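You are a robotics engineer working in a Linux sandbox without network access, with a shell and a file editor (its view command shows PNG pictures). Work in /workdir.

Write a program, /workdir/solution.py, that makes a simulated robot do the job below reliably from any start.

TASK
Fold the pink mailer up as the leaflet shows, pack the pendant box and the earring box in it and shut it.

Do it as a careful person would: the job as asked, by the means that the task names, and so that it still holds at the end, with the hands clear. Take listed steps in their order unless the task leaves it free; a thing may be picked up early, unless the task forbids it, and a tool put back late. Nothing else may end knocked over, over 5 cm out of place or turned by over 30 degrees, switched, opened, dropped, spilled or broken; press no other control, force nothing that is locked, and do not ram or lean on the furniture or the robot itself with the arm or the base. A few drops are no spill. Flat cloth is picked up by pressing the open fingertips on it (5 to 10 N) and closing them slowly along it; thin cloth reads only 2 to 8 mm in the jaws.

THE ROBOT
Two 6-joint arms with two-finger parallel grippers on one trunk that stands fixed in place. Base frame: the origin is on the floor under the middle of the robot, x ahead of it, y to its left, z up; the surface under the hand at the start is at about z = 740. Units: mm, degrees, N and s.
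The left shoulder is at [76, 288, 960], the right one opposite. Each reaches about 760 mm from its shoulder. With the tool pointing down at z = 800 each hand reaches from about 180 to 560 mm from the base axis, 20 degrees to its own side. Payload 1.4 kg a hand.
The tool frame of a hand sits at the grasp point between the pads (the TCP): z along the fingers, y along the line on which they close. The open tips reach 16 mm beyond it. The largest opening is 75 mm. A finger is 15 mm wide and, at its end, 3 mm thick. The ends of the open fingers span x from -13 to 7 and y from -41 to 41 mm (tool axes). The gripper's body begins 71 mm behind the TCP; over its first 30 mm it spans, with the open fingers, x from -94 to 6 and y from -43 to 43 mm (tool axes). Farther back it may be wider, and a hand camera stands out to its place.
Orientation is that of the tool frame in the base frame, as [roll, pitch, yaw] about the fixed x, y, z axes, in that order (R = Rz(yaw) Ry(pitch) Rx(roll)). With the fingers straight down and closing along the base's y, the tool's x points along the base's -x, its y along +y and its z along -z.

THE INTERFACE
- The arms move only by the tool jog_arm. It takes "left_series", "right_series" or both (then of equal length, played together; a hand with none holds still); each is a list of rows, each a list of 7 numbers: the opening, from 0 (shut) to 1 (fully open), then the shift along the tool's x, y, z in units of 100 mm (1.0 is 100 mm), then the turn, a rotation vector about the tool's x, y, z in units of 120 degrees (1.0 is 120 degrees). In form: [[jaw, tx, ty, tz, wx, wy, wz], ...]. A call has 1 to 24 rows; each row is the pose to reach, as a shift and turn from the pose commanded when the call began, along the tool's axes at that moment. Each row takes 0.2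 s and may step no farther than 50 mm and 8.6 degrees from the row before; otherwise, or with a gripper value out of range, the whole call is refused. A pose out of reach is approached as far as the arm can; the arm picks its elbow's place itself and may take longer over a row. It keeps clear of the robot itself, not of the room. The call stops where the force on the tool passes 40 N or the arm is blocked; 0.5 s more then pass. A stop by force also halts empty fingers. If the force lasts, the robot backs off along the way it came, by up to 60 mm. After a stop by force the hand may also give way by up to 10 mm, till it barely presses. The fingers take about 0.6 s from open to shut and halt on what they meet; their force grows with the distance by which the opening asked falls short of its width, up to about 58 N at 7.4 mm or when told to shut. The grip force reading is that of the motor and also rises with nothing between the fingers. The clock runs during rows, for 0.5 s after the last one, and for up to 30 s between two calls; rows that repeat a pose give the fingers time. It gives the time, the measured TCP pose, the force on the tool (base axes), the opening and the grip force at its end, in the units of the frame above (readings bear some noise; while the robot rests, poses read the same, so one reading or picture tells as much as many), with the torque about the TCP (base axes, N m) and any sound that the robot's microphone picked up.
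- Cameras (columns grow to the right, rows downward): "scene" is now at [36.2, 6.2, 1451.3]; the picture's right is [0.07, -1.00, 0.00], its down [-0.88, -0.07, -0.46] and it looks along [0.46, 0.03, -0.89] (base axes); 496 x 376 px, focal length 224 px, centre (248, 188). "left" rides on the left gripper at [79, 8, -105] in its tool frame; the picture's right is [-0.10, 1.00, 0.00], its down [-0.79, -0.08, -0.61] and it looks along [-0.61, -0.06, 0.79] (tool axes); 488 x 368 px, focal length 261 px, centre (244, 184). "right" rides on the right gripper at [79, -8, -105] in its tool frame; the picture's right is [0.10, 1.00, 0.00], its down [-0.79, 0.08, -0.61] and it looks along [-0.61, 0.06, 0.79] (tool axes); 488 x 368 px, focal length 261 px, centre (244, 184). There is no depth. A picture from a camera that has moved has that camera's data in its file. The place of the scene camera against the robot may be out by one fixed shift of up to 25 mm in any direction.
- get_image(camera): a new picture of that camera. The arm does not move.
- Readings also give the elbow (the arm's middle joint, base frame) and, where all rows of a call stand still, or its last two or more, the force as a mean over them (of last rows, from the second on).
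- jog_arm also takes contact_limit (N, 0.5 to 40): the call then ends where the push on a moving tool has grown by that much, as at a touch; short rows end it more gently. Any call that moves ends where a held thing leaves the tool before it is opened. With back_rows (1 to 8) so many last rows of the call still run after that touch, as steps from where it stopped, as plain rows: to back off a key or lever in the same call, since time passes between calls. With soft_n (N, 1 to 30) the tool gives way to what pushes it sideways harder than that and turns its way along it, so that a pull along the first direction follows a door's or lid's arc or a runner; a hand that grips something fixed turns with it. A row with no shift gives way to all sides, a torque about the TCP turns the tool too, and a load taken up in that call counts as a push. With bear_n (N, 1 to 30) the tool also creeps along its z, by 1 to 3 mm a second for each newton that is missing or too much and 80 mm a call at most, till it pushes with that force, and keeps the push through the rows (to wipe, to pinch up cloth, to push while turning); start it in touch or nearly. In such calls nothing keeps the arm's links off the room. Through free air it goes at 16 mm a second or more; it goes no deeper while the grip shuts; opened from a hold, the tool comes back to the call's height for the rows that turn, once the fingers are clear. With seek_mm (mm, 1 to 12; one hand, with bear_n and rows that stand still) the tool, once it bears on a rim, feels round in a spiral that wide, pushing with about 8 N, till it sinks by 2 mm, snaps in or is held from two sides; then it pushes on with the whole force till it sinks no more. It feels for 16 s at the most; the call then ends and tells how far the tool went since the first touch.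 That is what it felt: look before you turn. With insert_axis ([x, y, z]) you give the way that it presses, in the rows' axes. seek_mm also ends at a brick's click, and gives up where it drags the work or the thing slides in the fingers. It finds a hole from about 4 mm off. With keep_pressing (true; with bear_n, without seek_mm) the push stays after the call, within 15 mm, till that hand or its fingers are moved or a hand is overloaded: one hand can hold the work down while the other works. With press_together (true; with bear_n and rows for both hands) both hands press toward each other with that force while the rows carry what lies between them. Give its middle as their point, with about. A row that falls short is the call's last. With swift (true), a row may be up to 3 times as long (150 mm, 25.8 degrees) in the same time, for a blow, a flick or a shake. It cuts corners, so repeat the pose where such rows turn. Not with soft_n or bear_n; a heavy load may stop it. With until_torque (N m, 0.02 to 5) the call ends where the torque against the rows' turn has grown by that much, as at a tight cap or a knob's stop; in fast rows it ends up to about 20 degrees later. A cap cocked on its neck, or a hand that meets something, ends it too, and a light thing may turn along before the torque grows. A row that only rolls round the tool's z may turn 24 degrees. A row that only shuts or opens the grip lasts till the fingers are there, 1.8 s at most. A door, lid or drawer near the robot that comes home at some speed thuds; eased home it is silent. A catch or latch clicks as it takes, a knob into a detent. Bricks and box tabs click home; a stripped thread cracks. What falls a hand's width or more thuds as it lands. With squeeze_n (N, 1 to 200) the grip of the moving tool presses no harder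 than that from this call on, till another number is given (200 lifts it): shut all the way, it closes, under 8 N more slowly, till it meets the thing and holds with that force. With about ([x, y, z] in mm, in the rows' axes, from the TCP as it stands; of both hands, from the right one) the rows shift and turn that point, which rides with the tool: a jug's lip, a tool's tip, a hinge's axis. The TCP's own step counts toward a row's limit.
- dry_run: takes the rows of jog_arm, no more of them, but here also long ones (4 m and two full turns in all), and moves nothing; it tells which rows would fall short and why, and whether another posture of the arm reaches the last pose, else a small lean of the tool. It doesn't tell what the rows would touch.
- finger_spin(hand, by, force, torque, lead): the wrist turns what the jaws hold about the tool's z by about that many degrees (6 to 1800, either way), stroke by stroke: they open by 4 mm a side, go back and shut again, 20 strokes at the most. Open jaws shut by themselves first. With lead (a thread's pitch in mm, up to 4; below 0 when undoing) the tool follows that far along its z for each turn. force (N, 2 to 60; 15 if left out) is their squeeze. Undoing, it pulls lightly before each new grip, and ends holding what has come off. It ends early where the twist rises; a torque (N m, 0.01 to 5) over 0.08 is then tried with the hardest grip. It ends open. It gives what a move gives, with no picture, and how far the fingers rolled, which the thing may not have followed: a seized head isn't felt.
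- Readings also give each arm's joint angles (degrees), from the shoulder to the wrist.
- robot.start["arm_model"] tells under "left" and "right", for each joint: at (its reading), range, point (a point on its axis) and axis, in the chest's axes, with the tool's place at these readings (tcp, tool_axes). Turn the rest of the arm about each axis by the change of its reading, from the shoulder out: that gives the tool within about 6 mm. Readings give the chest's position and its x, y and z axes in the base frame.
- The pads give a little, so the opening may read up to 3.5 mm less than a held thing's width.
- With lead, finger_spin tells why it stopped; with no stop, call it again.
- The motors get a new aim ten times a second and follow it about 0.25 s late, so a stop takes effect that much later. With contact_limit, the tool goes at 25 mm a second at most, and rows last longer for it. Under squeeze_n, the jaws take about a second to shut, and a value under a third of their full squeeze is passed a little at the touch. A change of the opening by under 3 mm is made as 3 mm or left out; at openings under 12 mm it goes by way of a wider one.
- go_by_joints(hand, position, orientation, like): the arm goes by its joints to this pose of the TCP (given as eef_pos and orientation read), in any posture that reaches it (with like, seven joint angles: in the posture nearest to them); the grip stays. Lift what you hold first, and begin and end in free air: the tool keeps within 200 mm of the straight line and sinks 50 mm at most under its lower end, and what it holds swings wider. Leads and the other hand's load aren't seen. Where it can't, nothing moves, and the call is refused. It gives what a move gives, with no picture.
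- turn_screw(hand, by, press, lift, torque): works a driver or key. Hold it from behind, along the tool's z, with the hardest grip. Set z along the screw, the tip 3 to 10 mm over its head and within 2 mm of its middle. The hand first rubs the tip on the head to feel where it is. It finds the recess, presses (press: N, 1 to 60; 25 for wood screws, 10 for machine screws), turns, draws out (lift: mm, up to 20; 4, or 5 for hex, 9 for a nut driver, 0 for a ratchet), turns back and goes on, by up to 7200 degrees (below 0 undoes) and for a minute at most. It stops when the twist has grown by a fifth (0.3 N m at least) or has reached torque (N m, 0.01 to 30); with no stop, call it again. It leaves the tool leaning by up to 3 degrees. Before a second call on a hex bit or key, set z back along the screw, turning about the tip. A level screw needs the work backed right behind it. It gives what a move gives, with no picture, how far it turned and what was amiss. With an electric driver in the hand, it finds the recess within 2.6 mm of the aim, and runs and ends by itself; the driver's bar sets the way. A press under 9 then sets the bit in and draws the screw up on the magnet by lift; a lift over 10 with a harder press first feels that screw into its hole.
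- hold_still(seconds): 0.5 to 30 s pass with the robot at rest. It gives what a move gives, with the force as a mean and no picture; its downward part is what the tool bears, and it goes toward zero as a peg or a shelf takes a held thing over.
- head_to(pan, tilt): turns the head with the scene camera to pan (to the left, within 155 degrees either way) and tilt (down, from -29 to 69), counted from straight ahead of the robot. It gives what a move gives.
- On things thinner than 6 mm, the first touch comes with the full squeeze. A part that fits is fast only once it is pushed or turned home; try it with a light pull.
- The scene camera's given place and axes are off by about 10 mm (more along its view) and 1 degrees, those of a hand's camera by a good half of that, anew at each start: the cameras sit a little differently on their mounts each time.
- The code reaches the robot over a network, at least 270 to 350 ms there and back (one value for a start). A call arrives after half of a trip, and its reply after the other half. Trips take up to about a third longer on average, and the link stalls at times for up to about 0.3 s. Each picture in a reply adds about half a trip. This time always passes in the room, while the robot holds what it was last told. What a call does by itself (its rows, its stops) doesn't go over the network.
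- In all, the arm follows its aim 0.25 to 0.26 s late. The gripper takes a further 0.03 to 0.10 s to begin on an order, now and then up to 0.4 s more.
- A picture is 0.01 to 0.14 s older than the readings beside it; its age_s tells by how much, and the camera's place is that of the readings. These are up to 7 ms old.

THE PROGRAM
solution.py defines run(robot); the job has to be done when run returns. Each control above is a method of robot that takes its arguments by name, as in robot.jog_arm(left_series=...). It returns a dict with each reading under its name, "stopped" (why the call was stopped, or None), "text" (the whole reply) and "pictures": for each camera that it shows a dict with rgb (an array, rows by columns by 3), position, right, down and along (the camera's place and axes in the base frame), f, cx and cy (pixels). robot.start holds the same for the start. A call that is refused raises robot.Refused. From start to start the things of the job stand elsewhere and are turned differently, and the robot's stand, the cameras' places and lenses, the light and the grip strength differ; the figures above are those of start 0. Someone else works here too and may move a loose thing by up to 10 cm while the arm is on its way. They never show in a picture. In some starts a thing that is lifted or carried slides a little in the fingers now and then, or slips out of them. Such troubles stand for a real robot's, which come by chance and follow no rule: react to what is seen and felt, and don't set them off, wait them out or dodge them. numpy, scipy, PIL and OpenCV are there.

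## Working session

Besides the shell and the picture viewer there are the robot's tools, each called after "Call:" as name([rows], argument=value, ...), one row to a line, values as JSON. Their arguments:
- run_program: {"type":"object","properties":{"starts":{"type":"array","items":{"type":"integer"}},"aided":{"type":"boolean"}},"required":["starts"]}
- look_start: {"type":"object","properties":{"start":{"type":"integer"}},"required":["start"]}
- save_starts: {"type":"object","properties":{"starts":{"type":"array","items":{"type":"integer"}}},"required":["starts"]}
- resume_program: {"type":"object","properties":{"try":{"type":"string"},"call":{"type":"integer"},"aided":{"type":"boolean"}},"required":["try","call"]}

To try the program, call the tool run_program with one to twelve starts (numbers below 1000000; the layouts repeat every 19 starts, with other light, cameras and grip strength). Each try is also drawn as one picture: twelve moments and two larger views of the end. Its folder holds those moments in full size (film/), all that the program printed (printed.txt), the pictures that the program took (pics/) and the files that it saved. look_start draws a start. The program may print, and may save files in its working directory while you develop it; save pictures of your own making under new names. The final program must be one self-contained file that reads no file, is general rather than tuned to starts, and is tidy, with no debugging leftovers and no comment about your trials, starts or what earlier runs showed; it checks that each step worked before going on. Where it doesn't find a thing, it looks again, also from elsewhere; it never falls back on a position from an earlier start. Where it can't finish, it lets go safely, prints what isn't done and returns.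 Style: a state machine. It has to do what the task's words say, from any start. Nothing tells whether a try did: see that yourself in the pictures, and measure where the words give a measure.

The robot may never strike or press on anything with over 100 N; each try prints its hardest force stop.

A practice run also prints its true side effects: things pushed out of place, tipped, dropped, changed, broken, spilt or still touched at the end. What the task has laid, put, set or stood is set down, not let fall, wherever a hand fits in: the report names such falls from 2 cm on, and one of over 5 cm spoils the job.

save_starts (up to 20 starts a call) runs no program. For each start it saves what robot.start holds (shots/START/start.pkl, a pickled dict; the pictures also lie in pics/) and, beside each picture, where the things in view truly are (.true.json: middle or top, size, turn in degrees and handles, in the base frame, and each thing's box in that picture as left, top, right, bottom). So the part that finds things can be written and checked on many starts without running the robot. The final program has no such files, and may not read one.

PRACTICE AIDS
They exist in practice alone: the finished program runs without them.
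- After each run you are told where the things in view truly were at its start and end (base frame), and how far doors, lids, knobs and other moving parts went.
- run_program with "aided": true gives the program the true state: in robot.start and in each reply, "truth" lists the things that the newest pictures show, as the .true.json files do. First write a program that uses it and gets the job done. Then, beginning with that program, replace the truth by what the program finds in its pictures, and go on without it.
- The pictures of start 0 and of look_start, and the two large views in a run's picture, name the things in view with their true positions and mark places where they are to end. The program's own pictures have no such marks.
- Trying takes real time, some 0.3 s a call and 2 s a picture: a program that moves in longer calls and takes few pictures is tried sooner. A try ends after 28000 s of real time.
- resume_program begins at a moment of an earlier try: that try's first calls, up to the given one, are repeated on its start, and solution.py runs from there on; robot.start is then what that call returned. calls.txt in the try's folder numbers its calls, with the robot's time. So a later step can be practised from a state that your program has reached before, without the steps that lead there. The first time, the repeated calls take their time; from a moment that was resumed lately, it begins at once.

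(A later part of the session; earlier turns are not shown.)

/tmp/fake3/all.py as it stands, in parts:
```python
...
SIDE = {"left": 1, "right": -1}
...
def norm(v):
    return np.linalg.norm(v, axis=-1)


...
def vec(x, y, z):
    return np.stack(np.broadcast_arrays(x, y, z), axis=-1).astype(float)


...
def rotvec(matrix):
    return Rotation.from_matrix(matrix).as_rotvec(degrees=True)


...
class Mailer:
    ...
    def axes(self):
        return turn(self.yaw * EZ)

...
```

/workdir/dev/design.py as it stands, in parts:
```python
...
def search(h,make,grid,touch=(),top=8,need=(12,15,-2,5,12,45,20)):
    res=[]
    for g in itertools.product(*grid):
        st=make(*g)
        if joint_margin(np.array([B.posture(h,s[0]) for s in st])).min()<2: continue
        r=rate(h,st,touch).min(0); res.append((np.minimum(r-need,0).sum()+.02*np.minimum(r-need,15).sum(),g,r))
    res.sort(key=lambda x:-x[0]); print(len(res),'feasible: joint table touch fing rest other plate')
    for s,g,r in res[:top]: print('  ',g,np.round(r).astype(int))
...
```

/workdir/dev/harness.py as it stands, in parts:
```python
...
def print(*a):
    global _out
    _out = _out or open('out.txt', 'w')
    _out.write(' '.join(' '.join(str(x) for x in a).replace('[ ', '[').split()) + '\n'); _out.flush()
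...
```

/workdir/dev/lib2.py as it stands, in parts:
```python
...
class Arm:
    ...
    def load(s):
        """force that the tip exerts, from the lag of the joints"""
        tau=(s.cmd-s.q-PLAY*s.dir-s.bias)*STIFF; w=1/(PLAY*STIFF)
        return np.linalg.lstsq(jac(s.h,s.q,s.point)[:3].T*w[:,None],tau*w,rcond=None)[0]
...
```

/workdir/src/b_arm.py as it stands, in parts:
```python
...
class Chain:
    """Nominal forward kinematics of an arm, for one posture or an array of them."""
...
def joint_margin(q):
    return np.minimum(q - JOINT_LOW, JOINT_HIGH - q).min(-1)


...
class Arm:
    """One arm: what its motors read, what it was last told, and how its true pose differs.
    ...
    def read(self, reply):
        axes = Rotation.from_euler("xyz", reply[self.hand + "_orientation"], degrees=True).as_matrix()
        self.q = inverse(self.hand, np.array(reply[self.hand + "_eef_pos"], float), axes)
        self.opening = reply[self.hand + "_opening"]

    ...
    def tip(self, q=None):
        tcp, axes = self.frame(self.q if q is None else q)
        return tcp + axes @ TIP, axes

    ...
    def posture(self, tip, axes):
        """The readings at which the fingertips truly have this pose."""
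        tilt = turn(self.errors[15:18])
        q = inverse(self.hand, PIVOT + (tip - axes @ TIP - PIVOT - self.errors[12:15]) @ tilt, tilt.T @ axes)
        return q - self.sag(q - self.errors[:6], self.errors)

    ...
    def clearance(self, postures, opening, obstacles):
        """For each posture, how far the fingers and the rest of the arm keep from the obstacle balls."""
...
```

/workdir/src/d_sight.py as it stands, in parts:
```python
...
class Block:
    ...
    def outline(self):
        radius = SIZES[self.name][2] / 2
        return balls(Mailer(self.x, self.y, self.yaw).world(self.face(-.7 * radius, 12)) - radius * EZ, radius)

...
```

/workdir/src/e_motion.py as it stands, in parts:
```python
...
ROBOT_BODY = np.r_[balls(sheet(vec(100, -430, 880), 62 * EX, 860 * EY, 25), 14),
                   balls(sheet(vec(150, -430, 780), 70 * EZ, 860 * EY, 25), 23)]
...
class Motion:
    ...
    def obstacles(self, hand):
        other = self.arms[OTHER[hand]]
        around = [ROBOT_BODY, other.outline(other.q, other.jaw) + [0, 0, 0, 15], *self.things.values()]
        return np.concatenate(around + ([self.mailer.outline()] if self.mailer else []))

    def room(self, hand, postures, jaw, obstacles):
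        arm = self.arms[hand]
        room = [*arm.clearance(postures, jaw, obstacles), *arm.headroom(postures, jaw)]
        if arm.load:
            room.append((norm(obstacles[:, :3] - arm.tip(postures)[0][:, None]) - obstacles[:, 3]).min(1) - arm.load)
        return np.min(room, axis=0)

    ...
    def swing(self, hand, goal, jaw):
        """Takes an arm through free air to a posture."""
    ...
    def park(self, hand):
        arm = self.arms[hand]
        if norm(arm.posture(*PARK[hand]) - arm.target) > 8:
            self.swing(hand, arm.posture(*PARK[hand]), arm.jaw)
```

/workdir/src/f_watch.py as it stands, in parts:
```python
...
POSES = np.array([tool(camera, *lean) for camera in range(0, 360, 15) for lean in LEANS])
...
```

```bash
cd /workdir; sed -n 85,102p runs/103_start9/out.txt | cut -c1-260; echo; for s in 1 2 5; do grep -B8 -m1 "robot's body" runs/103_start$s/out.txt | cut -c1-220; echo; done; sed -n 1,94p src/b_arm.py
```

```text
lag -0.9
look 0.004/90 0.000/52 at [373. 191. 1.] off [3.1 -1. 0.9] fw=88 bw=87 lfe=87 lbe=92 lw=-5
20 move the mailer to work on the left wall [call 340 t 902 cpu 82]
look 0.001/80 0.002/74 at [376. 108. -1.] off [1.7 -2.6 -0.4] fw=80(87) bw=88 lfe=88 lbe=92 lw=-5
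21 raise the left wall [call 348 t 921 cpu 83]
plan l cost [1 0 0 0 0 0 0 1] lean 47 to 117 cam -166
look 0.000/62 0.000/34 at [376. 107. -1.] off [2. -3.4 -0.4] fw=88 bw=86 lfe=88 lbe=92 lw=-4 low=46 lwt=11(18) liw=9(1)
22 roll the left wall [call 360 t 950 cpu 86]
plan l cost [0 0 0 0 6 6 2 3 4] lean 30 to 180 cam -180
glance 0.002/44 at [376. 107. -0.] off [2.2 -3.7 -0.2]
grip l 21.4
grip l 8.2
grip l 9.2
SOUND 371 heard: click, click {}
TEXT 371 ["left hand out of reach, approached as far as the arm can: row 7 (row 7: the arm would meet the robot's body; short by 13.0 mm and 2.0 degrees)"]
left q [22. 21. 0. 141. -10. 100. 20.] from [22. 18. 141. -8. 100. 20.] to [23. 26. 145. 1. 98. 21.] at [359.6, 192.4, 757.2] F [3.1, -0.3, 11.2] rows 16
!! ['latch', 'roll_side_wall', 'seat_tabs', 'move', 'move', 'jog']
Could not roll the left wall: an arm stopped: it fell short of its aim.

plan l cost [0 0 0 0 0 0 0 1] lean 46 to 112 cam -169
look 0.000/60 0.000/33 at [379. 107. 0.] off [0.9 -1.7 -0.2] fw=87 bw=87 lfe=89 lbe=95 lw=-4 low=46 lwt=10(19) liw=11(1)
23 roll the left wall [call 372 t 991 cpu 89]
plan l cost [0 0 0 0 4 5 2 2 3] lean 30 to 180 cam -180
grip l 21.5
grip l 8.4
grip l 9.3
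SOUND 383 heard: click, click {}
TEXT 383 ["left hand out of reach, approached as far as the arm can: row 6 (row 6: the arm would meet the robot's body; short by 3.0 mm and 1.0 degrees)"]

look 0.001/63 0.000/34 at [378. 104. 1.] off [1.2 -3.3 0.2] fw=91(88) bw=85(88) L=3(-1) lfe=90 lbe=96 lw=-4 low=46 lwt=8(19) liw=13(1)
24 roll the left wall [call 381 t 1002 cpu 87]
plan l cost [0 0 0 0 4 5 2 3 7] lean 30 to 180 cam -180
glance 0.000/46 at [379. 105. 1.] off [1.8 -3. 0.4]
grip l 21.0
grip l 8.8
grip l 9.4
SOUND 392 heard: click, click {}
TEXT 392 ["left hand out of reach, approached as far as the arm can: row 6 (row 6: the arm would meet the robot's body; short by 13.0 mm and 2.0 degrees)"]

look 0.000/63 0.000/34 at [376. 104. -0.] off [1. -3.8 -0. ] fw=88 bw=86(88) L=2(-1) lfe=88 lbe=92 lw=-5 low=46 lwt=8(17) liw=11(1)
24 roll the left wall [call 396 t 1018 cpu 88]
plan l cost [0 0 0 0 6 6 2 3 5] lean 30 to 180 cam -180
glance 0.004/39 at [376. 104. -0.] off [0.5 -4.2 0.3]
grip l 21.7
grip l 8.4
grip l 9.4
SOUND 407 heard: click, click {}
TEXT 407 ["left hand out of reach, approached as far as the arm can: row 8 (row 8: the arm would meet the robot's body; short by 13.0 mm and 2.0 degrees)"]

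# ---------------------------------------------------------------- the arms

JOINT_LOW = np.array([-148.0, -88, 22, -88, 2, -118])
JOINT_HIGH = np.array([173.0, 118, 175, 80, 178, 118])
UPPER_ARM, FOREARM, ELBOW_BEND, WRIST_LINK = 264.0, 252.24, 13.755, 73.95
WRIST = np.array([-44.0, 0, -166.3])             # wrist centre in the tool frame
TIP = np.array([-2.0, 0, 16])                    # midway between the fingertips, in the tool frame
OPEN = 75.0
STIFFNESS = np.radians([80, 80, 80, 10, 10, 10])  # N m per degree of lag
PLAY = np.array([.15, .42, .35, .28, .25, .28])  # lag that friction leaves in each joint
FLEX = np.array([.07, .07, .07, .8, .8, .8])     # degrees per N m that the motors do not read
LINK_MASS = np.array([1.3, .9, .45, .4, .55])
ROOM_SIDE = 660.0                                # the arms keep within this of the robot's middle
PIVOT = np.array([400.0, 0, TABLE])
ERROR_SIZES = np.repeat([2, 2, 6, .6, 12, 1.2, .5], [3, 3, 3, 3, 3, 3, 2])  # usual sizes of an arm's errors


class Chain:
    """Nominal forward kinematics of an arm, for one posture or an array of them."""

    def __init__(self, hand, q):
        s = SIDE[hand]
        q = np.moveaxis(np.asarray(q, float), -1, 0)
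        out = heading(-s * q[0])
        across = np.cross(EZ, out)

        def link(angle):
            return out * sin(angle)[..., None] + EZ * cos(angle)[..., None]

        self.root = np.array([60, 300.0 * s, 960]) + 0 * out
        self.shoulder = self.root + 20 * out
        self.elbow = self.shoulder + UPPER_ARM * link(q[1])
        self.knuckle = self.elbow + FOREARM * link(q[1] + q[2] - ELBOW_BEND)
        last = link(q[1] + q[2] + q[3])
        self.wrist = self.knuckle + WRIST_LINK * last
        self.swing = np.cross(last, across)
        swing, roll = (s * (q[4] - 90))[..., None], (-s * q[5])[..., None]
        y, z = across * cos(swing) - last * sin(swing), last * cos(swing) + across * sin(swing)
        self.axes = np.stack([y * sin(roll) - self.swing * cos(roll), y * cos(roll) + self.swing * sin(roll), z], -1)
        self.tcp = self.wrist - self.axes @ WRIST
        self.joint_axes = np.stack([-s * EZ + 0 * out, across, across, across, s * self.swing, -s * z], -2)
        self.joint_places = np.stack([self.root, self.shoulder, self.elbow, self.knuckle, self.wrist, self.wrist], -2)

    def torques(self, point, force):
        """Joint torques with which `point` pushes with `force`."""
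        lever = (point[..., None, :] - self.joint_places) / 1000
        return dot(np.cross(self.joint_axes, lever), np.asarray(force, float)[..., None, :])

    def weight(self):
        """Joint torques that the arm's own weight exerts."""
        z = self.axes[..., 2]
        centres = [(self.shoulder + self.elbow) / 2, (self.elbow + self.knuckle) / 2, (self.knuckle + self.wrist) / 2,
                   self.wrist + 30 * z, self.wrist + 90 * z + 10 * self.axes[..., 0]]
        return sum(self.torques(c, -9.81 * m * EZ) * (np.arange(6) <= k + 1)
                   for k, (c, m) in enumerate(zip(centres, LINK_MASS)))


def inverse(hand, tcp, axes):
    """Nominal joint angles for TCP poses. Out of reach, the elbow comes out below its range."""
    s = SIDE[hand]
    wrist = tcp + axes @ WRIST - [60, 300.0 * s, 960]
    azimuth = atan2(wrist[..., 1], wrist[..., 0])
    out = heading(azimuth)
    across, z = np.cross(EZ, out), axes[..., 2]
    last = z - across * dot(z, across)[..., None]
    last = last / norm(last)[..., None]
    swing = atan2(dot(z, across), dot(z, last))
    y = across * cos(swing)[..., None] - last * sin(swing)[..., None]
    roll = atan2(dot(axes[..., 0], y), dot(axes[..., 1], y))
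    knuckle = wrist - WRIST_LINK * last - 20 * out
    a, b = dot(knuckle, out), knuckle[..., 2]
    c = (a * a + b * b - UPPER_ARM ** 2 - FOREARM ** 2) / (2 * UPPER_ARM * FOREARM)
    bend = np.degrees(np.arccos(np.clip(c, -1, 1))) - 100 * np.maximum(c - 1, 0)
    shoulder = atan2(a, b) - atan2(FOREARM * sin(bend), UPPER_ARM + FOREARM * cos(bend))
    elbow = bend + ELBOW_BEND
    pitch = wrap(atan2(dot(last, out), last[..., 2]) - shoulder - elbow)
    return np.stack([-s * azimuth, shoulder, elbow, pitch, 90 + s * swing, -s * roll], -1)


def joint_margin(q):
    return np.minimum(q - JOINT_LOW, JOINT_HIGH - q).min(-1)


def hand_distance(points, opening):
    """Distances of points, given in the tool frame, from the fingers and from the rest of the hand."""
    x, y, z = points[..., 0], np.abs(points[..., 1]), points[..., 2]
    depth, gap = 16 - z, y - opening / 2
    fingers = np.maximum.reduce([-depth, depth - 90, x - 6, (-6.5 - depth - x) * .707, -gap,
                                 (gap - 1.5 - .29 * depth) * .96])
    body = np.maximum.reduce([z + 71, -101 - z, x - 6, -94 - x, y - max(45, opening / 2 + 27)])
    neck = np.maximum.reduce([z + 101, -190 - z, np.hypot(x + 44, y) - 32])
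    camera = np.sqrt((x - np.clip(x, -14, 81)) ** 2 + y ** 2 + (z + 108) ** 2) - 5 - 18 * (x > 55)
    return fingers, np.minimum.reduce([body, neck, camera])
```

```bash
cd /workdir; sed -n 368,376p runs/103_start9/calls.txt | cut -c1-200; cat > /tmp/t.py <<'E'
import glob
src=''.join(open(f).read() for f in sorted(glob.glob('src/[a-y]_*.py')))
exec(src)
import pickle
print(glob.glob('runs/103_start9/*')[:12])
E
python3 /tmp/t.py; cat dev/fake.py | head -50; cat dev/mk.py
```

```text
368 974.3 s jog_arm
369 975.7 s jog_arm
370 977.3 s jog_arm
371 979.6 s jog_arm
372 980.7 s jog_arm
373 981.1 s get_image
374 996.9 s jog_arm
375 997.2 s get_image
376 1013.5 s jog_arm
['runs/103_start9/mark_15.pkl', 'runs/103_start9/film', 'runs/103_start9/mark_4.pkl', 'runs/103_start9/mark_3.pkl', 'runs/103_start9/mark_20.pkl', 'runs/103_start9/mark_7.pkl', 'runs/103_start9/mark_11.pkl', 'runs/103_start9/calls.txt', 'runs/103_start9/solution.py', 'runs/103_start9/mark_22.pkl', 'runs/103_start9/mark_21.pkl', 'runs/103_start9/mark_16.pkl']
"""fake.py run [mark]: plans the whole job from a mark with a robot that follows perfectly."""
import sys,pickle,glob,os,types,numpy as np
run=glob.glob(f'/workdir/runs/{sys.argv[1]}')[0]; mark=sys.argv[2] if len(sys.argv)>2 else '2'; n=int(run.split('start')[1])
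src=''.join(open(f).read() for f in sorted(glob.glob('/workdir/src/[a-y]_*.py')))+open('/workdir/dev/harness.py').read()+open('/workdir/dev/j1.py').read()
src=src.replace('        return sum(terms)','        self.terms = terms; return sum(terms)')
os.makedirs(f'/tmp/fake{n}',exist_ok=True); os.chdir(f'/tmp/fake{n}'); open('all.py','w').write(src)
m=types.ModuleType('sol'); sys.modules['sol']=m; exec(compile(src,'all.py','exec'),m.__dict__); globals().update({k:v for k,v in m.__dict__.items() if not k.startswith('__') and k not in ('run','print')})
m.print=lambda *a: print(' '.join(' '.join(str(x) for x in a).replace('[ ','[').split()),flush=True); m.save_mark=lambda *a:None
if len(sys.argv)>3: m.STOP=sys.argv[3]
m.TROUBLES=0; m.STOP=sys.argv[3] if len(sys.argv)>3 else ''; WHY=float(os.environ.get('WHY',60))
class Fake:
    class Refused(Exception): pass
    def __init__(s): s.start=pickle.load(open(f'/workdir/shots/{n%19}/start.pkl','rb')); s.t=0; s.width=0
    def jog_arm(s,**k):
        s.t+=max(len(v) for n,v in k.items() if 'series' in n)*.2+.8; r=dict(s.start,time=s.t,stopped=None,text='')
        for h,a in s.job.arms.items():
            c=Chain(h,a.target); r[h+'_eef_pos']=c.tcp; r[h+'_orientation']=Rotation.from_matrix(c.axes).as_euler('xyz',degrees=True); r[h+'_opening']=a.jaw
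        return r
class F(D):
    def look(s,hand,unsure):
        s.swing(hand,s.viewpoint(hand,[u for u in unsure if 'top' not in u],np.diag(doubts({**dict.fromkeys(unsure,8),'place':8,'yaw':2.5})**2),[]),s.arms[hand].jaw)
    def best(s,hand,options,touched=(),others=None,bias=0):
        s.ctx=(touched,others); 
        try: return super().best(hand,options,touched,others,bias)
        finally: s.ctx=None
    def accept(s,hand,costs,aims):
        if getattr(s,'ctx',None) and max(costs)>WHY:
            for k,(c,a) in enumerate(zip(costs,aims)):
                if c>WHY:
                    q=s.posture(hand,a)[None]; s.cost(hand,q,a.jaw,np.array([a.force],float),s.mailer.folded(a.folds),*s.ctx)
                    print('     aim',k,'joint/table/things/other/body/fingers/cmd/lead',np.array(s.terms)[:,0].round().astype(int),'q',q[0].round().astype(int))
        super().accept(hand,costs,aims)
    def glance(s,hand): pass
    def relocate(s): pass
    def check_cargo(s): pass
    def view(s,*a): return None
    def pick_out(s,*a): return True
    def where(s,hand,point=(0,0,0)):
        tip,axes=s.arms[hand].tip(); return s.mailer.local(tip+axes@point)
    def grip(s,hand,jaw,squeeze=200):
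        o=Job.grip(s,hand,jaw,squeeze); return o if jaw else 66 if squeeze==7 else 9
    def course(s,goal):
        c=super().course(goal); print('   course to',brief(replace(goal,folds={})),'gap %.0f from %.0f'%(min(map(s.gap,c)),s.gap(s.mailer))); return c
f=Fake(); p=Proxy(f,0); job=restore(F,p,pickle.load(open(f'{run}/mark_{mark}.pkl','rb'))); p.job=f.job=job; job.calibrated=True; p.truth={}
try: job.run()
except SystemError: print('STOPPED')
print('end calls',p.n,'t',round(f.t),'cpu',round(time.process_time()))
"""mk.py experiment [run mark]: builds solution.py; with a mark, for resuming."""
import sys,glob,base64,pickle,os
os.chdir('/workdir')
src=''.join(open(f).read() for f in sorted(glob.glob('src/[a-y]_*.py'))); state=''; mark=''
if len(sys.argv)>2:
    r=sys.argv[2].split('.'); run=glob.glob(f'runs/{int(r[0]):03d}_'+(f'start{r[1]}' if r[1:] else '*'))[0]; mark=sys.argv[3]; b=open(f'{run}/mark_{mark}.pkl','rb').read(); state=base64.b64encode(b).decode(); print('resume',os.path.basename(run),'call',pickle.loads(b)['_n'])
open('solution.py','w').write(src+f'STATE={state!r}\nMARK={mark!r}\n'+open('dev/harness.py').read()+open(f'dev/{sys.argv[1]}.py').read()+(f'STOP={os.environ["STOP"]!r}\n' if 'STOP' in os.environ else ''))
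```

```bash
cd /workdir; cat dev/harness.py 2>/dev/null | head -120; ls dev
```

```text
import pickle, base64, builtins, time, traceback
np.set_printoptions(precision=1, suppress=True, linewidth=200)
_out = None
def print(*a):
    global _out
    _out = _out or open('out.txt', 'w')
    _out.write(' '.join(' '.join(str(x) for x in a).replace('[ ', '[').split()) + '\n'); _out.flush()
def short(n): return ''.join(w[0] for w in n.replace('lid wing', 'wing').replace('lid','Lid').split())
class Proxy:
    def __init__(s, robot, calls): s.r, s.n, s.start, s.Refused, s.last, s.log, s.job, s.truth = robot, calls, robot.start, robot.Refused, robot.start, [], None, {}
    def __getattr__(s, name):
        def call(**k):
            r = getattr(s.r, name)(**k); s.n += 1
            if name == 'get_image':
                s.truth.update({t['name']: dict(t, n=s.n) for t in r.get('truth') or []}); p = dict(r['pictures'][k['camera']]); p['rgb'] = cv2.imencode('.png', p['rgb'])[1]
                s.log.append((s.n, k['camera'], p, {h: (a.q, a.opening, a.errors) for h, a in s.job.arms.items()}, r.get('truth'), s.job.mailer and (s.job.mailer.x, s.job.mailer.y, s.job.mailer.yaw, dict(s.job.mailer.folds))))
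            elif name != 'dry_run':
                s.last = r
                for l in r['text'].split('\n'):
                    if re.search('sound|click|thud|crack', l): print('   SOUND', s.n, l[:120], {k: v for k, v in r.items() if 'sound' in k})
                if r['stopped'] or 'short' in r['text']: 
                    print('  TEXT', s.n, (r['stopped'] or '')[:70], [l[:150] for l in r['text'].split('\n') if 'short' in l])
                    if 'left the tool' not in r['text']:
                        for h in SIDE:
                            if h + '_series' in k: print('   ', h, 'q', np.round(r[h + '_joint angles']), 'from', s.job.arms[h].q.round(), 'to', s.job.arms[h].command.round(), 'at', r[h + '_eef_pos'], 'F', r[h + '_ft_force'], 'rows', len(k[h + '_series']))
            return r
        return call
def true_mailer(truth, old):
    T = {t['name'].replace('pink mailer ', ''): t for t in truth}
    m = (old or Mailer(400, 100, 0)).folded({k: t['now'] for k, t in T.items() if 'now' in t})
    A, Bw = [], []
    MID = {'front wall': (-85.4, 0), 'back wall': (85.6, 0), 'lid': (169.6, 0), 'tuck flap': (251.5, 0)}
    for h, s in SIDE.items(): MID.update({h + ' front ear': (-84.1, s * 108.7), h + ' back ear': (84.1, s * 108.7), h + ' outer wall': (0, s * 119.8), h + ' wall top': (0, s * 154.7), h + ' inner wall': (0, s * 189.1)})
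    for k, t in T.items():
        if k == 'pink mailer': A += [np.zeros(3)]; Bw += [t['centre']]
        elif k in MID and all(n in T or n == 'base' for n in (PANELS[k].parent, PANELS[PANELS[k].parent].parent or 'base')): A += [m.place(k, (*MID[k], 1.5))]; Bw += [t['centre']]
    if len(A) < 3: return m, T
    A, Bw = np.array(A)[:, :2], np.array(Bw)[:, :2]; a, b = A - A.mean(0), Bw - Bw.mean(0)
    yaw = atan2((a[:, 0] * b[:, 1] - a[:, 1] * b[:, 0]).sum(), (a * b).sum()); c = Bw.mean(0) - turn(yaw * EZ)[:2, :2] @ A.mean(0)
    return replace(m, x=c[0], y=c[1], yaw=yaw), T
def brief(m): return f'{m.x:.1f} {m.y:.1f} {m.yaw:.1f} ' + ' '.join(f'{short(k)}={v:.0f}' for k, v in m.folds.items() if abs(v) > 1.5)
def save_mark(s, name):
    d = {k: v for k, v in s.__dict__.items() if k not in ('robot', 'arms', 'mailer', 'blocks', 'seen', 'holds', 'cargo')}
    d['_holds'] = {h: v.__dict__ for h, v in getattr(s, 'holds', {}).items()}; c = getattr(s, 'cargo', None); d['_cargo'] = c and (*c[:3], c[3].__dict__)
    d['_arms'] = {h: a.__dict__ for h, a in s.arms.items()}; d['_mailer'] = s.mailer and (s.mailer.x, s.mailer.y, s.mailer.yaw, s.mailer.folds); d['_n'] = s.robot.n
    d['_blocks'] = {k: b.__dict__ for k, b in s.blocks.items()}; d['_truth'] = s.robot.truth; d['_start'] = {h: {k: (v if k != 'rgb' else np.zeros((368, 488, 0))) for k, v in s.robot.start['pictures'][h].items()} for h in SIDE}
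    pickle.dump(d, open(f'mark_{name}.pkl', 'wb'))
def restore(cls, p, d):
    job = cls(p); p.n = d.pop('_n'); p.truth = d.pop('_truth'); p.start = dict(p.start, pictures=d.pop('_start'))
    for h, v in d.pop('_arms').items(): job.arms[h].__dict__.update({'asked': v['jaw'], **v})
    m = d.pop('_mailer'); job.mailer = m and Mailer(*m); job.blocks = {k: Block(**b) for k, b in d.pop('_blocks').items()}; job.holds = {h: Hold(**v) for h, v in d.pop('_holds', {}).items()}; c = d.pop('_cargo', None); job.cargo = c and (*c[:3], Aim(**c[3])); job.__dict__.update(d)
    if hasattr(job, 'squeezed'): job.tabs = {h: 2 * (h in job.squeezed) for h in SIDE}; del job.squeezed
    return job
def launch(robot, cls, body):
    d = pickle.loads(base64.b64decode(STATE)) if STATE else None
    if d and 'pictures' not in robot.start or d and not all(h in robot.start['pictures'] for h in SIDE): robot.start['pictures'] = d['_start']
    p = Proxy(robot, 0); job = restore(cls, p, d) if d else cls(p); p.job = job; t = time.process_time(); w = time.time()
    try: body(job)
    except Exception:
        print(traceback.format_exc()[-700:] if 'SystemError' not in traceback.format_exc() else 'STOPPED')
    finally: print(f'END cpu {time.process_time() - t:.0f} wall {time.time() - w:.0f} calls {p.n}'); pickle.dump(p.log, open('log.pkl', 'wb'))
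bundle.py
c4.py
cal4.py
d1.py
dbg.py
design.py
e1.py
e2.py
e3.py
e4.py
e5.py
ed.py
err.py
fake.py
fing.py
flatfit.py
harness.py
j1.py
j2.py
kin.py
last.sh
ld.py
lg.py
lib0.py
lib1.py
lib2.py
map.py
map2.py
mis.py
mk.py
mk.sh
mont.py
o.sh
pics.py
rect.py
runs
s.sh
shots
t1.py
t10.py
t11.py
t12.py
t2.py
t3.py
t4.py
t5.py
t6.py
t7.py
t8.py
t9.py
tab.py
top.py
top2.py
top3.py
tr.sh
trace.txt
trace2.txt
trk.py
v
vt.py
x1.py
x10.py
x2.py
x3.py
x4.py
x5.py
x6.py
x7.py
x8.py
x9.py
xlib.py
y1.py
```

```bash
cd /workdir; cat > /tmp/t.py <<'E'
import glob,pickle,sys,types
src=''.join(open(f).read() for f in sorted(glob.glob('src/[a-y]_*.py')))
exec(src)
np.set_printoptions(precision=1,suppress=True,linewidth=200)
d=pickle.load(open('runs/103_start9/mark_22.pkl','rb'))
a=Arm('left',pickle.load(open('shots/9/start.pkl','rb'))); a.__dict__.update(d['_arms']['left'])
q0=np.array([22,18,141,-8,100,20.]); q1=np.array([23,26,145,1,98,21.])
for t in np.linspace(0,1,6):
    q=q0+(q1-q0)*t; c=Chain('left',q)
    print(t,a.clearance(q[None],9,ROBOT_BODY).ravel(),'tcp',c.tcp,'wrist',c.wrist,'knuckle',c.knuckle)
E
python3 /tmp/t.py; grep -h -A1 "robot's body" runs/*/out.txt | grep -h " q \[" | cut -c1-200 | sort | uniq | head -30
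```

```text
0.0 [104.   40.3] tcp [367.3 191.  773.6] wrist [320.7 194.7 939.2] knuckle [ 287.5  208.1 1003.8]
0.2 [97.3 26.8] tcp [349.  195.8 760. ] wrist [314.2 196.3 928.5] knuckle [285.5 208.  995.6]
0.4 [87.5 13. ] tcp [330.1 201.  747.9] wrist [307.3 198.1 918.4] knuckle [283.2 208.  987.6]
0.6000000000000001 [76.4 -0.5] tcp [310.8 206.6 737.2] wrist [299.9 200.1 908.8] knuckle [280.6 208.2 979.7]
0.8 [ 65.4 -14.1] tcp [291.1 212.4 728.1] wrist [292.2 202.4 899.8] knuckle [277.8 208.4 972.1]
1.0 [ 58.4 -25.9] tcp [271.1 218.6 720.5] wrist [284.2 204.8 891.4] knuckle [274.7 208.8 964.7]
left q [22. 21. 0. 141. -10. 100. 20.] from [22. 18. 141. -8. 100. 20.] to [23. 26. 145. 1. 98. 21.] at [359.6, 192.4, 757.2] F [3.1, -0.3, 11.2] rows 16
left q [22. 21. 0. 141. -10. 100. 20.] from [22. 21. 141. -10. 100. 20.] to [23. 22. 142. -10. 101. 21.] at [359.6, 192.4, 757.2] F [3.1, -0.9, 10.4] rows 2
left q [22. 21. 0. 142. -10. 100. 20.] from [22. 21. 141. -10. 100. 20.] to [23. 22. 142. -10. 101. 21.] at [359.2, 192.4, 757.1] F [2.3, 0.3, 13.0] rows 2
left q [22. 21. 0. 142. -10. 100. 20.] from [22. 21. 141. -10. 100. 20.] to [23. 22. 142. -10. 101. 21.] at [359.4, 192.4, 757.1] F [2.7, -0.3, 12.9] rows 2
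left q [22. 21. 0. 142. -10. 100. 21.] from [22. 21. 141. -9. 100. 21.] to [23. 22. 142. -10. 101. 21.] at [358.7, 192.4, 757.1] F [1.5, 0.0, 13.0] rows 2
left q [24. 20. 0. 142. -8. 103. 21.] from [24. 18. 141. -6. 104. 21.] to [24. 26. 145. 2. 100. 22.] at [352.8, 194.3, 760.6] F [2.4, -0.2, 9.6] rows 16
left q [24. 20. 0. 142. -8. 103. 21.] from [24. 20. 142. -7. 103. 21.] to [24. 20. 142. -8. 103. 21.] at [352.8, 194.4, 760.5] F [2.7, -0.2, 10.2] rows 2
left q [24. 20. 0. 142. -8. 103. 21.] from [24. 20. 142. -8. 103. 21.] to [24. 20. 142. -8. 103. 21.] at [352.2, 194.5, 759.1] F [2.9, 0.7, 9.9] rows 2
left q [24. 20. 0. 142. -8. 103. 21.] from [24. 20. 142. -8. 103. 21.] to [24. 21. 142. -8. 103. 21.] at [350.5, 194.6, 757.7] F [2.1, -0.6, 9.0] rows 2
left q [24. 20. 0. 142. -8. 103. 21.] from [24. 20. 142. -8. 103. 21.] to [24. 21. 142. -8. 103. 21.] at [351.7, 194.5, 758.6] F [1.5, -0.3, 9.6] rows 2
left q [24. 22. 0. 141. -12. 101. 16.] from [24. 19. 140. -11. 101. 16.] to [25. 26. 144. -1. 99. 17.] at [367.3, 180.4, 759.5] F [4.0, -1.4, 10.6] rows 16
left q [24. 22. 0. 141. -12. 101. 17.] from [25. 22. 141. -12. 101. 17.] to [25. 22. 141. -13. 101. 17.] at [367.1, 180.3, 759.5] F [3.2, -0.7, 13.6] rows 2
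left q [24. 22. 0. 141. -12. 101. 17.] from [25. 22. 141. -12. 101. 17.] to [25. 22. 141. -13. 101. 17.] at [367.1, 180.4, 759.4] F [3.7, -1.3, 13.2] rows 2
left q [24. 22. 0. 141. -12. 101. 17.] from [25. 22. 141. -12. 101. 17.] to [25. 22. 141. -13. 101. 17.] at [367.2, 180.4, 759.5] F [3.4, -1.2, 11.2] rows 2
left q [25. 20. 0. 142. -10. 104. 23.] from [25. 18. 141. -9. 105. 23.] to [25. 25. 145. 1. 101. 23.] at [361.2, 187.5, 761.5] F [1.7, 0.9, 10.1] rows 16
left q [25. 21. 0. 142. -10. 104. 23.] from [25. 21. 142. -10. 104. 23.] to [25. 21. 142. -10. 104. 23.] at [359.0, 187.8, 759.7] F [1.5, 0.6, 10.6] rows 2
left q [25. 21. 0. 142. -10. 104. 23.] from [25. 21. 142. -10. 104. 23.] to [25. 21. 142. -10. 104. 23.] at [360.3, 187.8, 760.4] F [3.2, -0.2, 10.1] rows 2
left q [25. 21. 0. 142. -10. 104. 23.] from [25. 21. 142. -10. 104. 23.] to [25. 21. 142. -11. 104. 23.] at [359.5, 187.8, 759.9] F [2.7, -0.7, 9.2] rows 2
left q [25. 21. 0. 142. -10. 104. 23.] from [25. 21. 142. -10. 104. 23.] to [25. 21. 142. -11. 104. 23.] at [361.1, 187.6, 761.3] F [2.1, -1.4, 10.7] rows 2
left q [25. 22. 0. 141. -12. 101. 17.] from [25. 22. 141. -13. 101. 17.] to [25. 22. 141. -13. 101. 17.] at [367.9, 179.1, 760.4] F [1.4, 0.4, 14.3] rows 2
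right q [62. 46. 0. 86. 28. 116. 58.] from [62. 46. 86. 28. 116. 58.] to [64. 40. 85. 36. 116. 61.] at [327.9, 114.5, 787.8] F [1.7, 2.2, -0.9] rows 7
right q [62. 47. 0. 86. 27. 115. 57.] from [60. 52. 83. 24. 115. 55.] to [64. 44. 78. 40. 115. 59.] at [329.2, 117.1, 785.4] F [3.3, 2.2, -1.7] rows 7
right q [95. 8. 0. 115. 24. 133. -27.] from [86. 7. 125. 9. 118. -37.] to [66. -47. 137. 36. 79. -59.] at [154.9, 72.9, 965.7] F [0.9, -2.8, -1.3] rows 24
```

```bash
cd /workdir; tail -n 32 runs/103_start0/out.txt | cut -c1-230; echo; tail -n 12 runs/103_start11/out.txt | cut -c1-230; echo; tail -n 16 runs/103_start12/out.txt | cut -c1-230; grep -h -A1 "other arm" runs/*/out.txt | grep " q \[" | cut -c1-200 | sort | uniq | wc -l
```

```text
plan l cost [1 3] lean 28 to -90 cam 180
grip l 71.4
look 0.000/68 0.000/80 at [315. 178. -0.] off [-0. -0.1 0.2] lw=12
4 lift the back wall [call 104 t 281 cpu 31]
plan l cost [0 0 0 0 0 0 0 0 0 0 0] lean 62 to 120 cam -175
plan r cost [11] lean 12 to 160 cam -76
pin at [-15. -45.]
grip l 2.9
look 0.000/28 0.000/92 at [313. 176. -0.] off [-1.6 -1.6 -0.1] bw=38 lw=22
5 push the back wall up [call 128 t 333 cpu 33]
TEXT 131 ['right hand out of reach, approached as far as the arm can: row 2 (row 2: the arm would meet the other arm; short by 19.0 mm and 3.0 degrees)']
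right q [62. 69. 0. 41. 70. 100. -38.] from [66. 70. 39. 69. 100. -40.] to [-22. 8. 97. 76. 89. -8.] at [331.2, 102.3, 797.0] F [5.2, 9.7, 0.3] rows 19
!! ['clear', 'park', 'swing', 'jog']
Could not push the back wall up: an arm stopped: it fell short of its aim.
relocate 0.000/48 at [313. 176. -0.] off [-1.7 -1.6 -0.1]
TEXT 133 ['right hand out of reach, approached as far as the arm can: row 1 (row 1: the arm would meet the other arm; short by 26.0 mm and 4.0 degrees)']
right q [62. 69. 0. 41. 70. 100. -38.] from [63. 68. 41. 70. 100. -38.] to [-22. 8. 97. 76. 89. -8.] at [330.8, 102.1, 796.5] F [0.9, 3.3, -1.0] rows 18
!! ['clear', 'park', 'swing', 'jog']
Could not see how the mailer stands: an arm stopped: it fell short of its aim.
relocate 0.000/48 at [313. 176. -0.] off [-1.7 -1.6 -0.1]
TEXT 135 ['right hand out of reach, approached as far as the arm can: row 1 (row 1: the arm would meet the other arm; short by 25.0 mm and 4.0 degrees)']
right q [62. 69. 0. 41. 70. 100. -38.] from [63. 69. 41. 70. 100. -38.] to [-22. 8. 97. 76. 89. -8.] at [330.8, 102.0, 796.5] F [0.6, 2.8, -0.1] rows 18
!! ['clear', 'park', 'swing', 'jog']
Could not see how the mailer stands: an arm stopped: it fell short of its aim.
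relocate 0.000/48 at [313. 176. -0.] off [-1.7 -1.6 -0.1]
TEXT 137 ['right hand out of reach, approached as far as the arm can: row 1 (row 1: the arm would meet the other arm; short by 25.0 mm and 4.0 degrees)']
right q [62. 69. 0. 41. 70. 100. -38.] from [63. 69. 41. 70. 100. -38.] to [-22. 8. 97. 76. 89. -8.] at [330.8, 102.0, 796.5] F [1.5, 3.4, -0.5] rows 18
!! ['clear', 'park', 'swing', 'jog']
Could not see how the mailer stands: an arm stopped: it fell short of its aim.
relocate 0.000/48 at [313. 176. -0.] off [-1.7 -1.6 -0.1]
STOPPED
END cpu 33 wall 190 calls 138

1 survey the table [call 0 t 0 cpu 1]
!! ['prepare', 'prepare', 'calibrate', 'park', 'swing']
Could not survey the table: the left hand cannot reach its aim.
2 survey the table [call 41 t 120 cpu 15]
!! ['prepare', 'prepare', 'survey', 'park', 'swing']
Could not survey the table: the left hand cannot reach its aim.
3 survey the table [call 41 t 120 cpu 15]
!! ['prepare', 'prepare', 'survey', 'park', 'swing']
Could not survey the table: the left hand cannot reach its aim.
4 survey the table [call 41 t 120 cpu 15]
STOPPED
END cpu 15 wall 76 calls 41

Could not see how the mailer stands: the right hand finds no place to look from.
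relocate 0.001/49 at [385. 250. 1.] off [-2. 5.4 0.1]
look 0.000/93 0.000/90 0.000/49 at [404. 247. 0.] off [0.9 2.5 -0.2] fw=50 bw=79 lbe=-12 lw=21 lwt=4 liw=-4 rfe=22 rbe=-12
13 clasp the front wall [call 278 t 739 cpu 88]
plan l cost [21 23] lean 3 to -180 cam -90
grip l 2.3
look at [404. 245. 0.] off [0.5 0.8 -0.1] fw=89(51) bw=79 lbe=-12 lw=21 lwt=4(-0) liw=-4(-0) rfe=22 rbe=-12
!! ['inspect', 'look', 'look', 'viewpoint', 'viewpoints']
Could not see how the mailer stands: the right hand finds no place to look from.
relocate 0.005/61 at [404. 245. 0.] off [6.1 0.2 -1.3]
look 0.000/39 at [397. 250. 2.] off [-1.2 5.3 -0.1] fw=89 bw=77 lbe=-12 lw=22 lwt=4(-0) rfe=27(21) rbe=-15(-11) row=2
!! ['inspect', 'look', 'look', 'viewpoint', 'viewpoints']
Could not see how the mailer stands: the right hand finds no place to look from.
relocate 0.001/52 at [397. 250. 2.] off [-1.2 5.3 -0.1]
STOPPED
END cpu 90 wall 513 calls 290
19
```

```bash
cd /workdir; cat > /tmp/t.py <<'E'
import glob,pickle,sys,types
src=''.join(open(f).read() for f in sorted(glob.glob('src/[a-y]_*.py')))
exec(src)
np.set_printoptions(precision=1,suppress=True,linewidth=200)
d=pickle.load(open('runs/103_start0/mark_5.pkl','rb')); st=pickle.load(open('shots/0/start.pkl','rb'))
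A={h:Arm(h,st) for h in SIDE}
for h in SIDE: A[h].__dict__.update(d['_arms'][h]); print(h,A[h].q,A[h].errors, A[h].jaw)
L,R=A['left'],A['right']
for nominal in (0,1):
  if nominal: L.errors=R.errors=np.zeros(20)
  for q in ([66,70,39,69,100,-40],[62,69,41,70,100,-38],[60,67.5,42.5,70,100,-37],R.q):
    q=np.array(q,float); o=L.outline(L.q,L.jaw); r=R.outline(q,0)
    D=norm(o[:,None,:3]-r[:,:3])-o[:,None,3]-r[:,3]; i,k=np.unravel_index(D.argmin(),D.shape)
    print(q,R.clearance(q[None],0,o).ravel(),D.min(),i-len(o),k-len(r),o[i],r[k])
for h in SIDE:
    c=Chain(h,A[h].q); print(h,c.tcp,c.wrist,c.knuckle,c.elbow,c.axes[:,0],c.axes[:,2])
c=Chain('left',np.array([-22,8,100,66,90,-8.])); print(c.tcp,c.axes)
E
python3 /tmp/t.py; grep -l "other arm" runs/*/out.txt
```

```text
left [  -5.6    3.7  113.6   44.7   57.3 -107.5] [-0.3  0.1  0.4  1.3  0.3  1.1  7.1  3.1  3.2  0.1  0.2 -0.5  3.3 -0.4  5.4 -0.1 -1.2 -0.  -0.2 -0.2] 40.0
right [ 66.7  73.3  40.8  65.4  99.5 -39.4] [  0.6  -0.5  -0.1  -0.4   1.    1.5   3.2   0.9 -13.6  -0.3   0.    0.3  -3.2   0.5   3.3  -0.2  -0.8   0.    0.1  -0.2] 0.0
[ 66.  70.  39.  69. 100. -40.] [82.2 54.4] 54.42608309026424 -109 -8 [ 326.4  247.7 1016.1    0. ] [ 271.2  174.4 1027.2   38. ]
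[ 62.  69.  41.  70. 100. -38.] [71.4 56.7] 56.65561152192667 -109 -8 [ 326.4  247.7 1016.1    0. ] [ 302.8  156.7 1027.2   38. ]
[ 60.   67.5  42.5  70.  100.  -37. ] [58.6 60.8] 65.34788842694168 -108 -8 [ 347.5  244.3 1025.9    0. ] [ 317.3  145.7 1033.6   38. ]
[ 66.7  73.3  40.8  65.4  99.5 -39.4] [99.2 57. ] 57.04977432081124 -109 -8 [ 326.4  247.7 1016.1    0. ] [266.5 178.4 990.8  38. ]
[ 66.  70.  39.  69. 100. -40.] [86.5 57.6] 57.57052294953 -109 -8 [ 332.   246.8 1013.4    0. ] [ 271.2  174.4 1027.2   38. ]
[ 62.  69.  41.  70. 100. -38.] [74.3 57.8] 57.75688314800492 -109 -8 [ 332.   246.8 1013.4    0. ] [ 302.8  156.7 1027.2   38. ]
[ 60.   67.5  42.5  70.  100.  -37. ] [60.2 61.9] 65.95536775369185 -108 -8 [ 352.8  242.9 1023.5    0. ] [ 317.3  145.7 1033.6   38. ]
[ 66.7  73.3  40.8  65.4  99.5 -39.4] [105.7  59.4] 59.4155651245335 -109 -8 [ 332.   246.8 1013.4    0. ] [266.5 178.4 990.8  38. ]
left [431.3 281.7 943.5] [ 363.4  329.8 1094.1] [ 340.7  327.6 1164.4] [  96.7  303.6 1223.5] [ 0.4  0.8 -0.4] [ 0.3 -0.5 -0.8]
right [304.3 127.3 757.1] [266.7 179.  916.8] [266.5 178.4 990.8] [ 168.1  -49.5 1035.9] [ 0.3 -1.   0.1] [ 0.2 -0.1 -1. ]
[326.7 414.3 959.3] [[-1.  -0.2  0.1]
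 [-0.2  1.   0. ]
 [-0.1  0.  -1. ]]
runs/094_start1/out.txt
runs/094_start5/out.txt
runs/103_start0/out.txt
```

```bash
cd /workdir; cat dev/j1.py > dev/j2.py; cat >> dev/j2.py <<'E'
def body(s):
    rng = np.random.default_rng(1); out = []
    s.mailer = None
    L, R = s.arms['left'], s.arms['right']
    s.park('right')
    for i in range(10):
        while 1:
            ql = L.posture(vec(rng.uniform(330, 450), rng.uniform(80, 250), rng.uniform(880, 980)), POSES[rng.integers(len(POSES))])
            if joint_margin(ql) > 10 and s.room('left', ql[None], 40, s.obstacles('left'))[0] > 50: break
        s.swing('left', ql, 40 * (i % 2))
        o = L.outline(L.q, L.opening); n = 0
        while n < 22:
            qr = R.posture(L.tip()[0] + rng.normal(size=3) * 90, POSES[rng.integers(len(POSES))])
            if joint_margin(qr) < 10: continue
            path = np.linspace(R.q, qr, 200); c = np.min(R.clearance(path, R.opening, o), 0)
            if c.min() > -10 or np.min(R.clearance(path, R.opening, ROBOT_BODY)) < 20: continue
            a, b = np.argmax(c < 110), np.argmax(c < -10)
            if a < 5: continue
            qs = np.r_[np.linspace(R.q, path[a], 5)[1:-1], np.linspace(path[a], path[b], 21)]
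            st, ch = Chain('right', R.command), Chain('right', qs)
            rows = np.c_[np.full(24, R.opening / 75).clip(0, 1), (ch.tcp - st.tcp) @ st.axes / 100, rotvec(st.axes.T @ ch.axes) / 120].tolist()
            try: r = s.robot.dry_run(right_series=rows)
            except s.robot.Refused as e: print(e); n += 1; continue
            out.append((L.q, L.opening, qs, R.opening, r['text'])); n += 1
            if len(out) < 3: print(r['text'][:900])
    pickle.dump(out, open('probe.pkl', 'wb'))
E
python3 dev/mk.py j2
```

```text
(no output)
```

Call:
run_program(starts=[0], aided=true)

```text
start 0: the program ran to its end; ended at 136 s after 235 calls; force stops 0; side effects: none; picture: runs/104_start0/film.png
truly, at the start (base frame, mm): pink mailer middle [287.0, 135.0, 741.0], turned -109.0 degrees; pendant box middle [367.0, -197.0, 757.0], turned 11.0 degrees; pink mailer inside top [291.0, 134.0, 743.0], turned -109.0 degrees; earring box middle [387.0, -300.0, 757.0], turned 11.0 degrees; pink mailer back wall middle [368.0, 107.0, 741.0], turned to -0.0 degrees (shut 90.0, open 0.0); order board middle [377.0, -246.0, 744.0], turned 11.0 degrees; pink mailer right back ear middle [332.0, 5.0, 741.0], turned to 0.0 degrees (shut 90.0, open 0.0); pink mailer right outer wall middle [248.0, 21.0, 741.0], turned to -0.0 degrees (shut 90.0, open 0.0); pink mailer lid middle [448.0, 80.0, 741.0], turned to -0.0 degrees (shut 90.0, open 0.0); pink mailer right wall top middle [237.0, -12.0, 741.0], turned to 0.0 degrees (shut 90.0, open 0.0); pink mailer right lid wing middle [415.0, -15.0, 741.0], turned to 0.0 degrees (shut 90.0, open 0.0); pink mailer front wall middle [207.0, 162.0, 741.0], turned to 0.0 degrees (shut 90.0, open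 0.0); pink mailer left back ear middle [402.0, 210.0, 741.0], turned to 0.0 degrees (shut 90.0, open 0.0); pink mailer right front ear middle [172.0, 59.0, 741.0], turned to -0.0 degrees (shut 90.0, open 0.0); pink mailer left outer wall middle [326.0, 248.0, 741.0], turned to -0.0 degrees (shut 90.0, open 0.0); pink mailer right inner wall middle [226.0, -44.0, 741.0], turned to 0.0 degrees (shut 90.0, open 0.0)
truly, at the end (base frame, mm): pink mailer middle [287.0, 135.0, 741.0], turned -109.0 degrees; pendant box middle [367.0, -197.0, 757.0], turned 11.0 degrees; pink mailer inside top [291.0, 134.0, 743.0], turned -109.0 degrees; earring box middle [387.0, -300.0, 757.0], turned 11.0 degrees; pink mailer left outer wall middle [326.0, 248.0, 741.0], turned to -0.0 degrees (shut 90.0, open 0.0); pink mailer left back ear middle [402.0, 210.0, 741.0], turned to 0.0 degrees (shut 90.0, open 0.0); pink mailer left wall top middle [338.0, 281.0, 741.0], turned to 0.0 degrees (shut 90.0, open 0.0); pink mailer back wall middle [368.0, 107.0, 741.0], turned to -0.0 degrees (shut 90.0, open 0.0); pink mailer left front ear middle [243.0, 265.0, 741.0], turned to -0.0 degrees (shut 90.0, open 0.0); pink mailer left inner wall middle [349.0, 314.0, 741.0], turned to 0.0 degrees (shut 90.0, open 0.0); pink mailer front wall middle [207.0, 162.0, 741.0], turned to 0.0 degrees (shut 90.0, open 0.0); pink mailer left lid wing middle [480.0, 174.0, 741.0], turned to 0.0 degrees (shut 90.0, open 0.0); pink mailer lid middle [448.0, 80.0, 741.0], turned to -0.0 degrees (shut 90.0, open 0.0); order board middle [377.0, -246.0, 744.0], turned 11.0 degrees; pink mailer right back ear middle [332.0, 5.0, 741.0], turned to 0.0 degrees (shut 90.0, open 0.0); pink mailer right outer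 wall middle [248.0, 21.0, 741.0], turned to -0.0 degrees (shut 90.0, open 0.0)
truly, parts that move: pink mailer back wall turns from 90 (shut) to 0 (open) degrees: -0 at the start, -0 to -0 on the way, -0 at the end; pink mailer right back ear turns from 90 (shut) to 0 (open) degrees: 0 at the start, 0 to 0 on the way, 0 at the end; pink mailer right outer wall turns from 90 (shut) to 0 (open) degrees: -0 at the start, -0 to -0 on the way, -0 at the end; pink mailer lid turns from 90 (shut) to 0 (open) degrees: -0 at the start, -0 to -0 on the way, -0 at the end; pink mailer right wall top turns from 90 (shut) to 0 (open) degrees: 0 at the start, 0 to 0 on the way, 0 at the end; pink mailer right lid wing turns from 90 (shut) to 0 (open) degrees: 0 at the start, 0 to 0 on the way, 0 at the end; pink mailer front wall turns from 90 (shut) to 0 (open) degrees: 0 at the start, 0 to 0 on the way, 0 at the end; pink mailer left back ear turns from 90 (shut) to 0 (open) degrees: 0 at the start, 0 to 0 on the way, 0 at the end
```

```bash
cd /workdir; cut -c1-900 runs/104_start0/out.txt | head -8; cat > /tmp/t.py <<'E'
import glob,pickle,sys,types
src=''.join(open(f).read() for f in sorted(glob.glob('src/[a-y]_*.py')))
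exec(src)
np.set_printoptions(precision=0,suppress=True,linewidth=200)
st=pickle.load(open('shots/0/start.pkl','rb'))
L,R=Arm('left',st),Arm('right',st)
names=None; res=[]
def nm(i,n):
    i=i-n
    return ['cam','mount','neck','wrist','swing','knuck','f.2','f.4','f.6','f.8','elbow','u.25','u.5'][i+13] if i>=-13 else 'hand'
for ql,jl,qs,jr,text in pickle.load(open('runs/104_start0/probe.pkl','rb')):
    m=re.search(r'row (\d+): the arm would meet the other arm; short by ([\d.]+)',text)
    if not m: continue
    k=int(m[1])-1
    if k<4: continue
    step=norm(Chain('right',qs[k]).tcp-Chain('right',qs[k-1]).tcp); q=qs[k]+(qs[k-1]-qs[k])*min(1.5,float(m[2])/step)
    o=L.outline(ql,jl); r=R.outline(q,jr)
    D=norm(o[:,None,:3]-r[:,:3])-o[:,None,3]-r[:,3]; i,j=np.unravel_index(D.argmin(),D.shape)
    cl,cr=Chain('left',ql),Chain('right',q)
    res.append((D.min(),nm(i,len(o)),nm(j,len(r)),(o[i,:3]-cl.tcp)@cl.axes,(r[j,:3]-cr.tcp)@cr.axes,ql,q,jl,jr))
res.sort(key=lambda x:-x[0]); print(len(res), np.percentile([r[0] for r in res],[0,10,25,50,75,90,100]))
for r in res[:25]: print('%.0f'%r[0],*r[1:5],round(r[7]))
pickle.dump(res,open('/tmp/res.pkl','wb'))
E
python3 /tmp/t.py
```

```text
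every row is in reach
every row is in reach
END cpu 12 wall 64 calls 235
103 [-9.  2.  8. 20. 38. 51. 68.]
68 hand wrist [-93. -49. -98.] [ -44.    0. -166.] 40
63 wrist hand [ -44.    0. -166.] [10. 39. -1.] 40
62 wrist hand [ -44.    0. -166.] [-92.  46. -66.] 40
62 hand hand [-95.  45. -98.] [-63.  57. -39.] 40
61 hand hand [  9. -46. -98.] [-94.  46. -96.] 41
58 wrist hand [ -44.    0. -166.] [-90.  66. -96.] 0
57 hand swing [-93. -49. -98.] [  11.   -5. -166.] 40
55 wrist wrist [ -44.   -0. -166.] [ -44.   -0. -166.] 40
52 hand hand [-93. -26. -97.] [ 12.  49. -19.] 40
51 knuck wrist [ -54.   42. -226.] [ -44.    0. -166.] 0
51 knuck hand [ -17.   12. -234.] [-92. -42. -65.] 40
49 hand hand [-95.  45. -98.] [-88.  68. -65.] 40
48 hand hand [-95.  45. -98.] [-89.   3. -67.] 40
47 hand hand [-95.  45. -98.] [-90.  27. -68.] 40
47 wrist hand [ -44.    0. -166.] [  7.  63. -66.] 0
46 hand hand [  9. -46. -98.] [-94.  70. -97.] 41
45 wrist hand [ -44.    0. -166.] [-72.  67. -96.] 0
44 wrist hand [ -44.   -0. -166.] [ 10.  61. -96.] 40
44 hand hand [-65. -41. -41.] [-91.  65. -94.] 40
43 wrist hand [ -44.   -0. -166.] [-91.  67. -95.] 41
43 hand hand [-93. -49. -68.] [-95.  48. -95.] 40
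42 hand wrist [-93. -49. -98.] [ -44.   -0. -166.] 40
40 hand swing [-91. -49. -66.] [ -29.  -53. -166.] 0
40 hand swing [-95.  44. -68.] [ -45.   55. -166.] 40
39 hand hand [-92. -49. -96.] [-93.   5. -66.] 0
```

```bash
cd /workdir; cat > /tmp/t2.py <<'E'
import glob,pickle,sys,types
src=''.join(open(f).read() for f in sorted(glob.glob('src/[a-y]_*.py')))
exec(src)
np.set_printoptions(precision=0,suppress=True,linewidth=200)
res=pickle.load(open('/tmp/res.pkl','rb'))
ql=np.array([r[5] for r in res]+[[-5.6,3.7,113.6,44.7,57.3,-107.5]]); qr=np.array([r[6] for r in res]+[[62,69,41,70,100,-38]])
def model(h,q,x):
    c=Chain(h,q); P=[];Rr=[]
    for p,r in (((x[0],0,x[1]),x[2]),((x[3],0,x[4]),x[5]),((x[6],0,x[7]),x[8]),((x[9],0,x[10]),x[11])):
        P.append(c.tcp+c.axes@np.array(p)); Rr.append(r)
    P+=[c.knuckle,(c.knuckle+c.wrist)/2]; Rr+=[x[12]]*2
    for t in (.2,.4,.6,.8,1): P.append(c.knuckle+(c.elbow-c.knuckle)*t); Rr.append(x[13])
    return np.stack(P,1),np.array(Rr)
def f(x):
    (a,ra),(b,rb)=model('left',ql,x),model('right',qr,x)
    D=norm(a[:,:,None]-b[:,None])-ra[:,None]-rb
    return D.min((1,2))
x0=np.array([-10,-15,45, -44,-95,80, -44,-166,55, 79,-108,30, 45,45.])
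best=None; rng=np.random.default_rng(0)
for i in range(12):
    r=least_squares(lambda x:np.r_[f(x),(x-x0)/8],x0+rng.normal(size=14)*10*(i>0),loss='soft_l1',f_scale=5)
    if best is None or r.cost<best.cost: best=r
print(best.x,np.percentile(f(best.x),[0,5,25,50,75,95,100]),f(best.x)[-1])
E
python3 /tmp/t2.py
```

```text
[-152.   -7.  -33.  -30. -100.   75. -129. -369.    7.  143. -175.  -11.   72.   65.] [-41. -23. -10.   0.   8.  36.  54.] 4.6062864680895235
```

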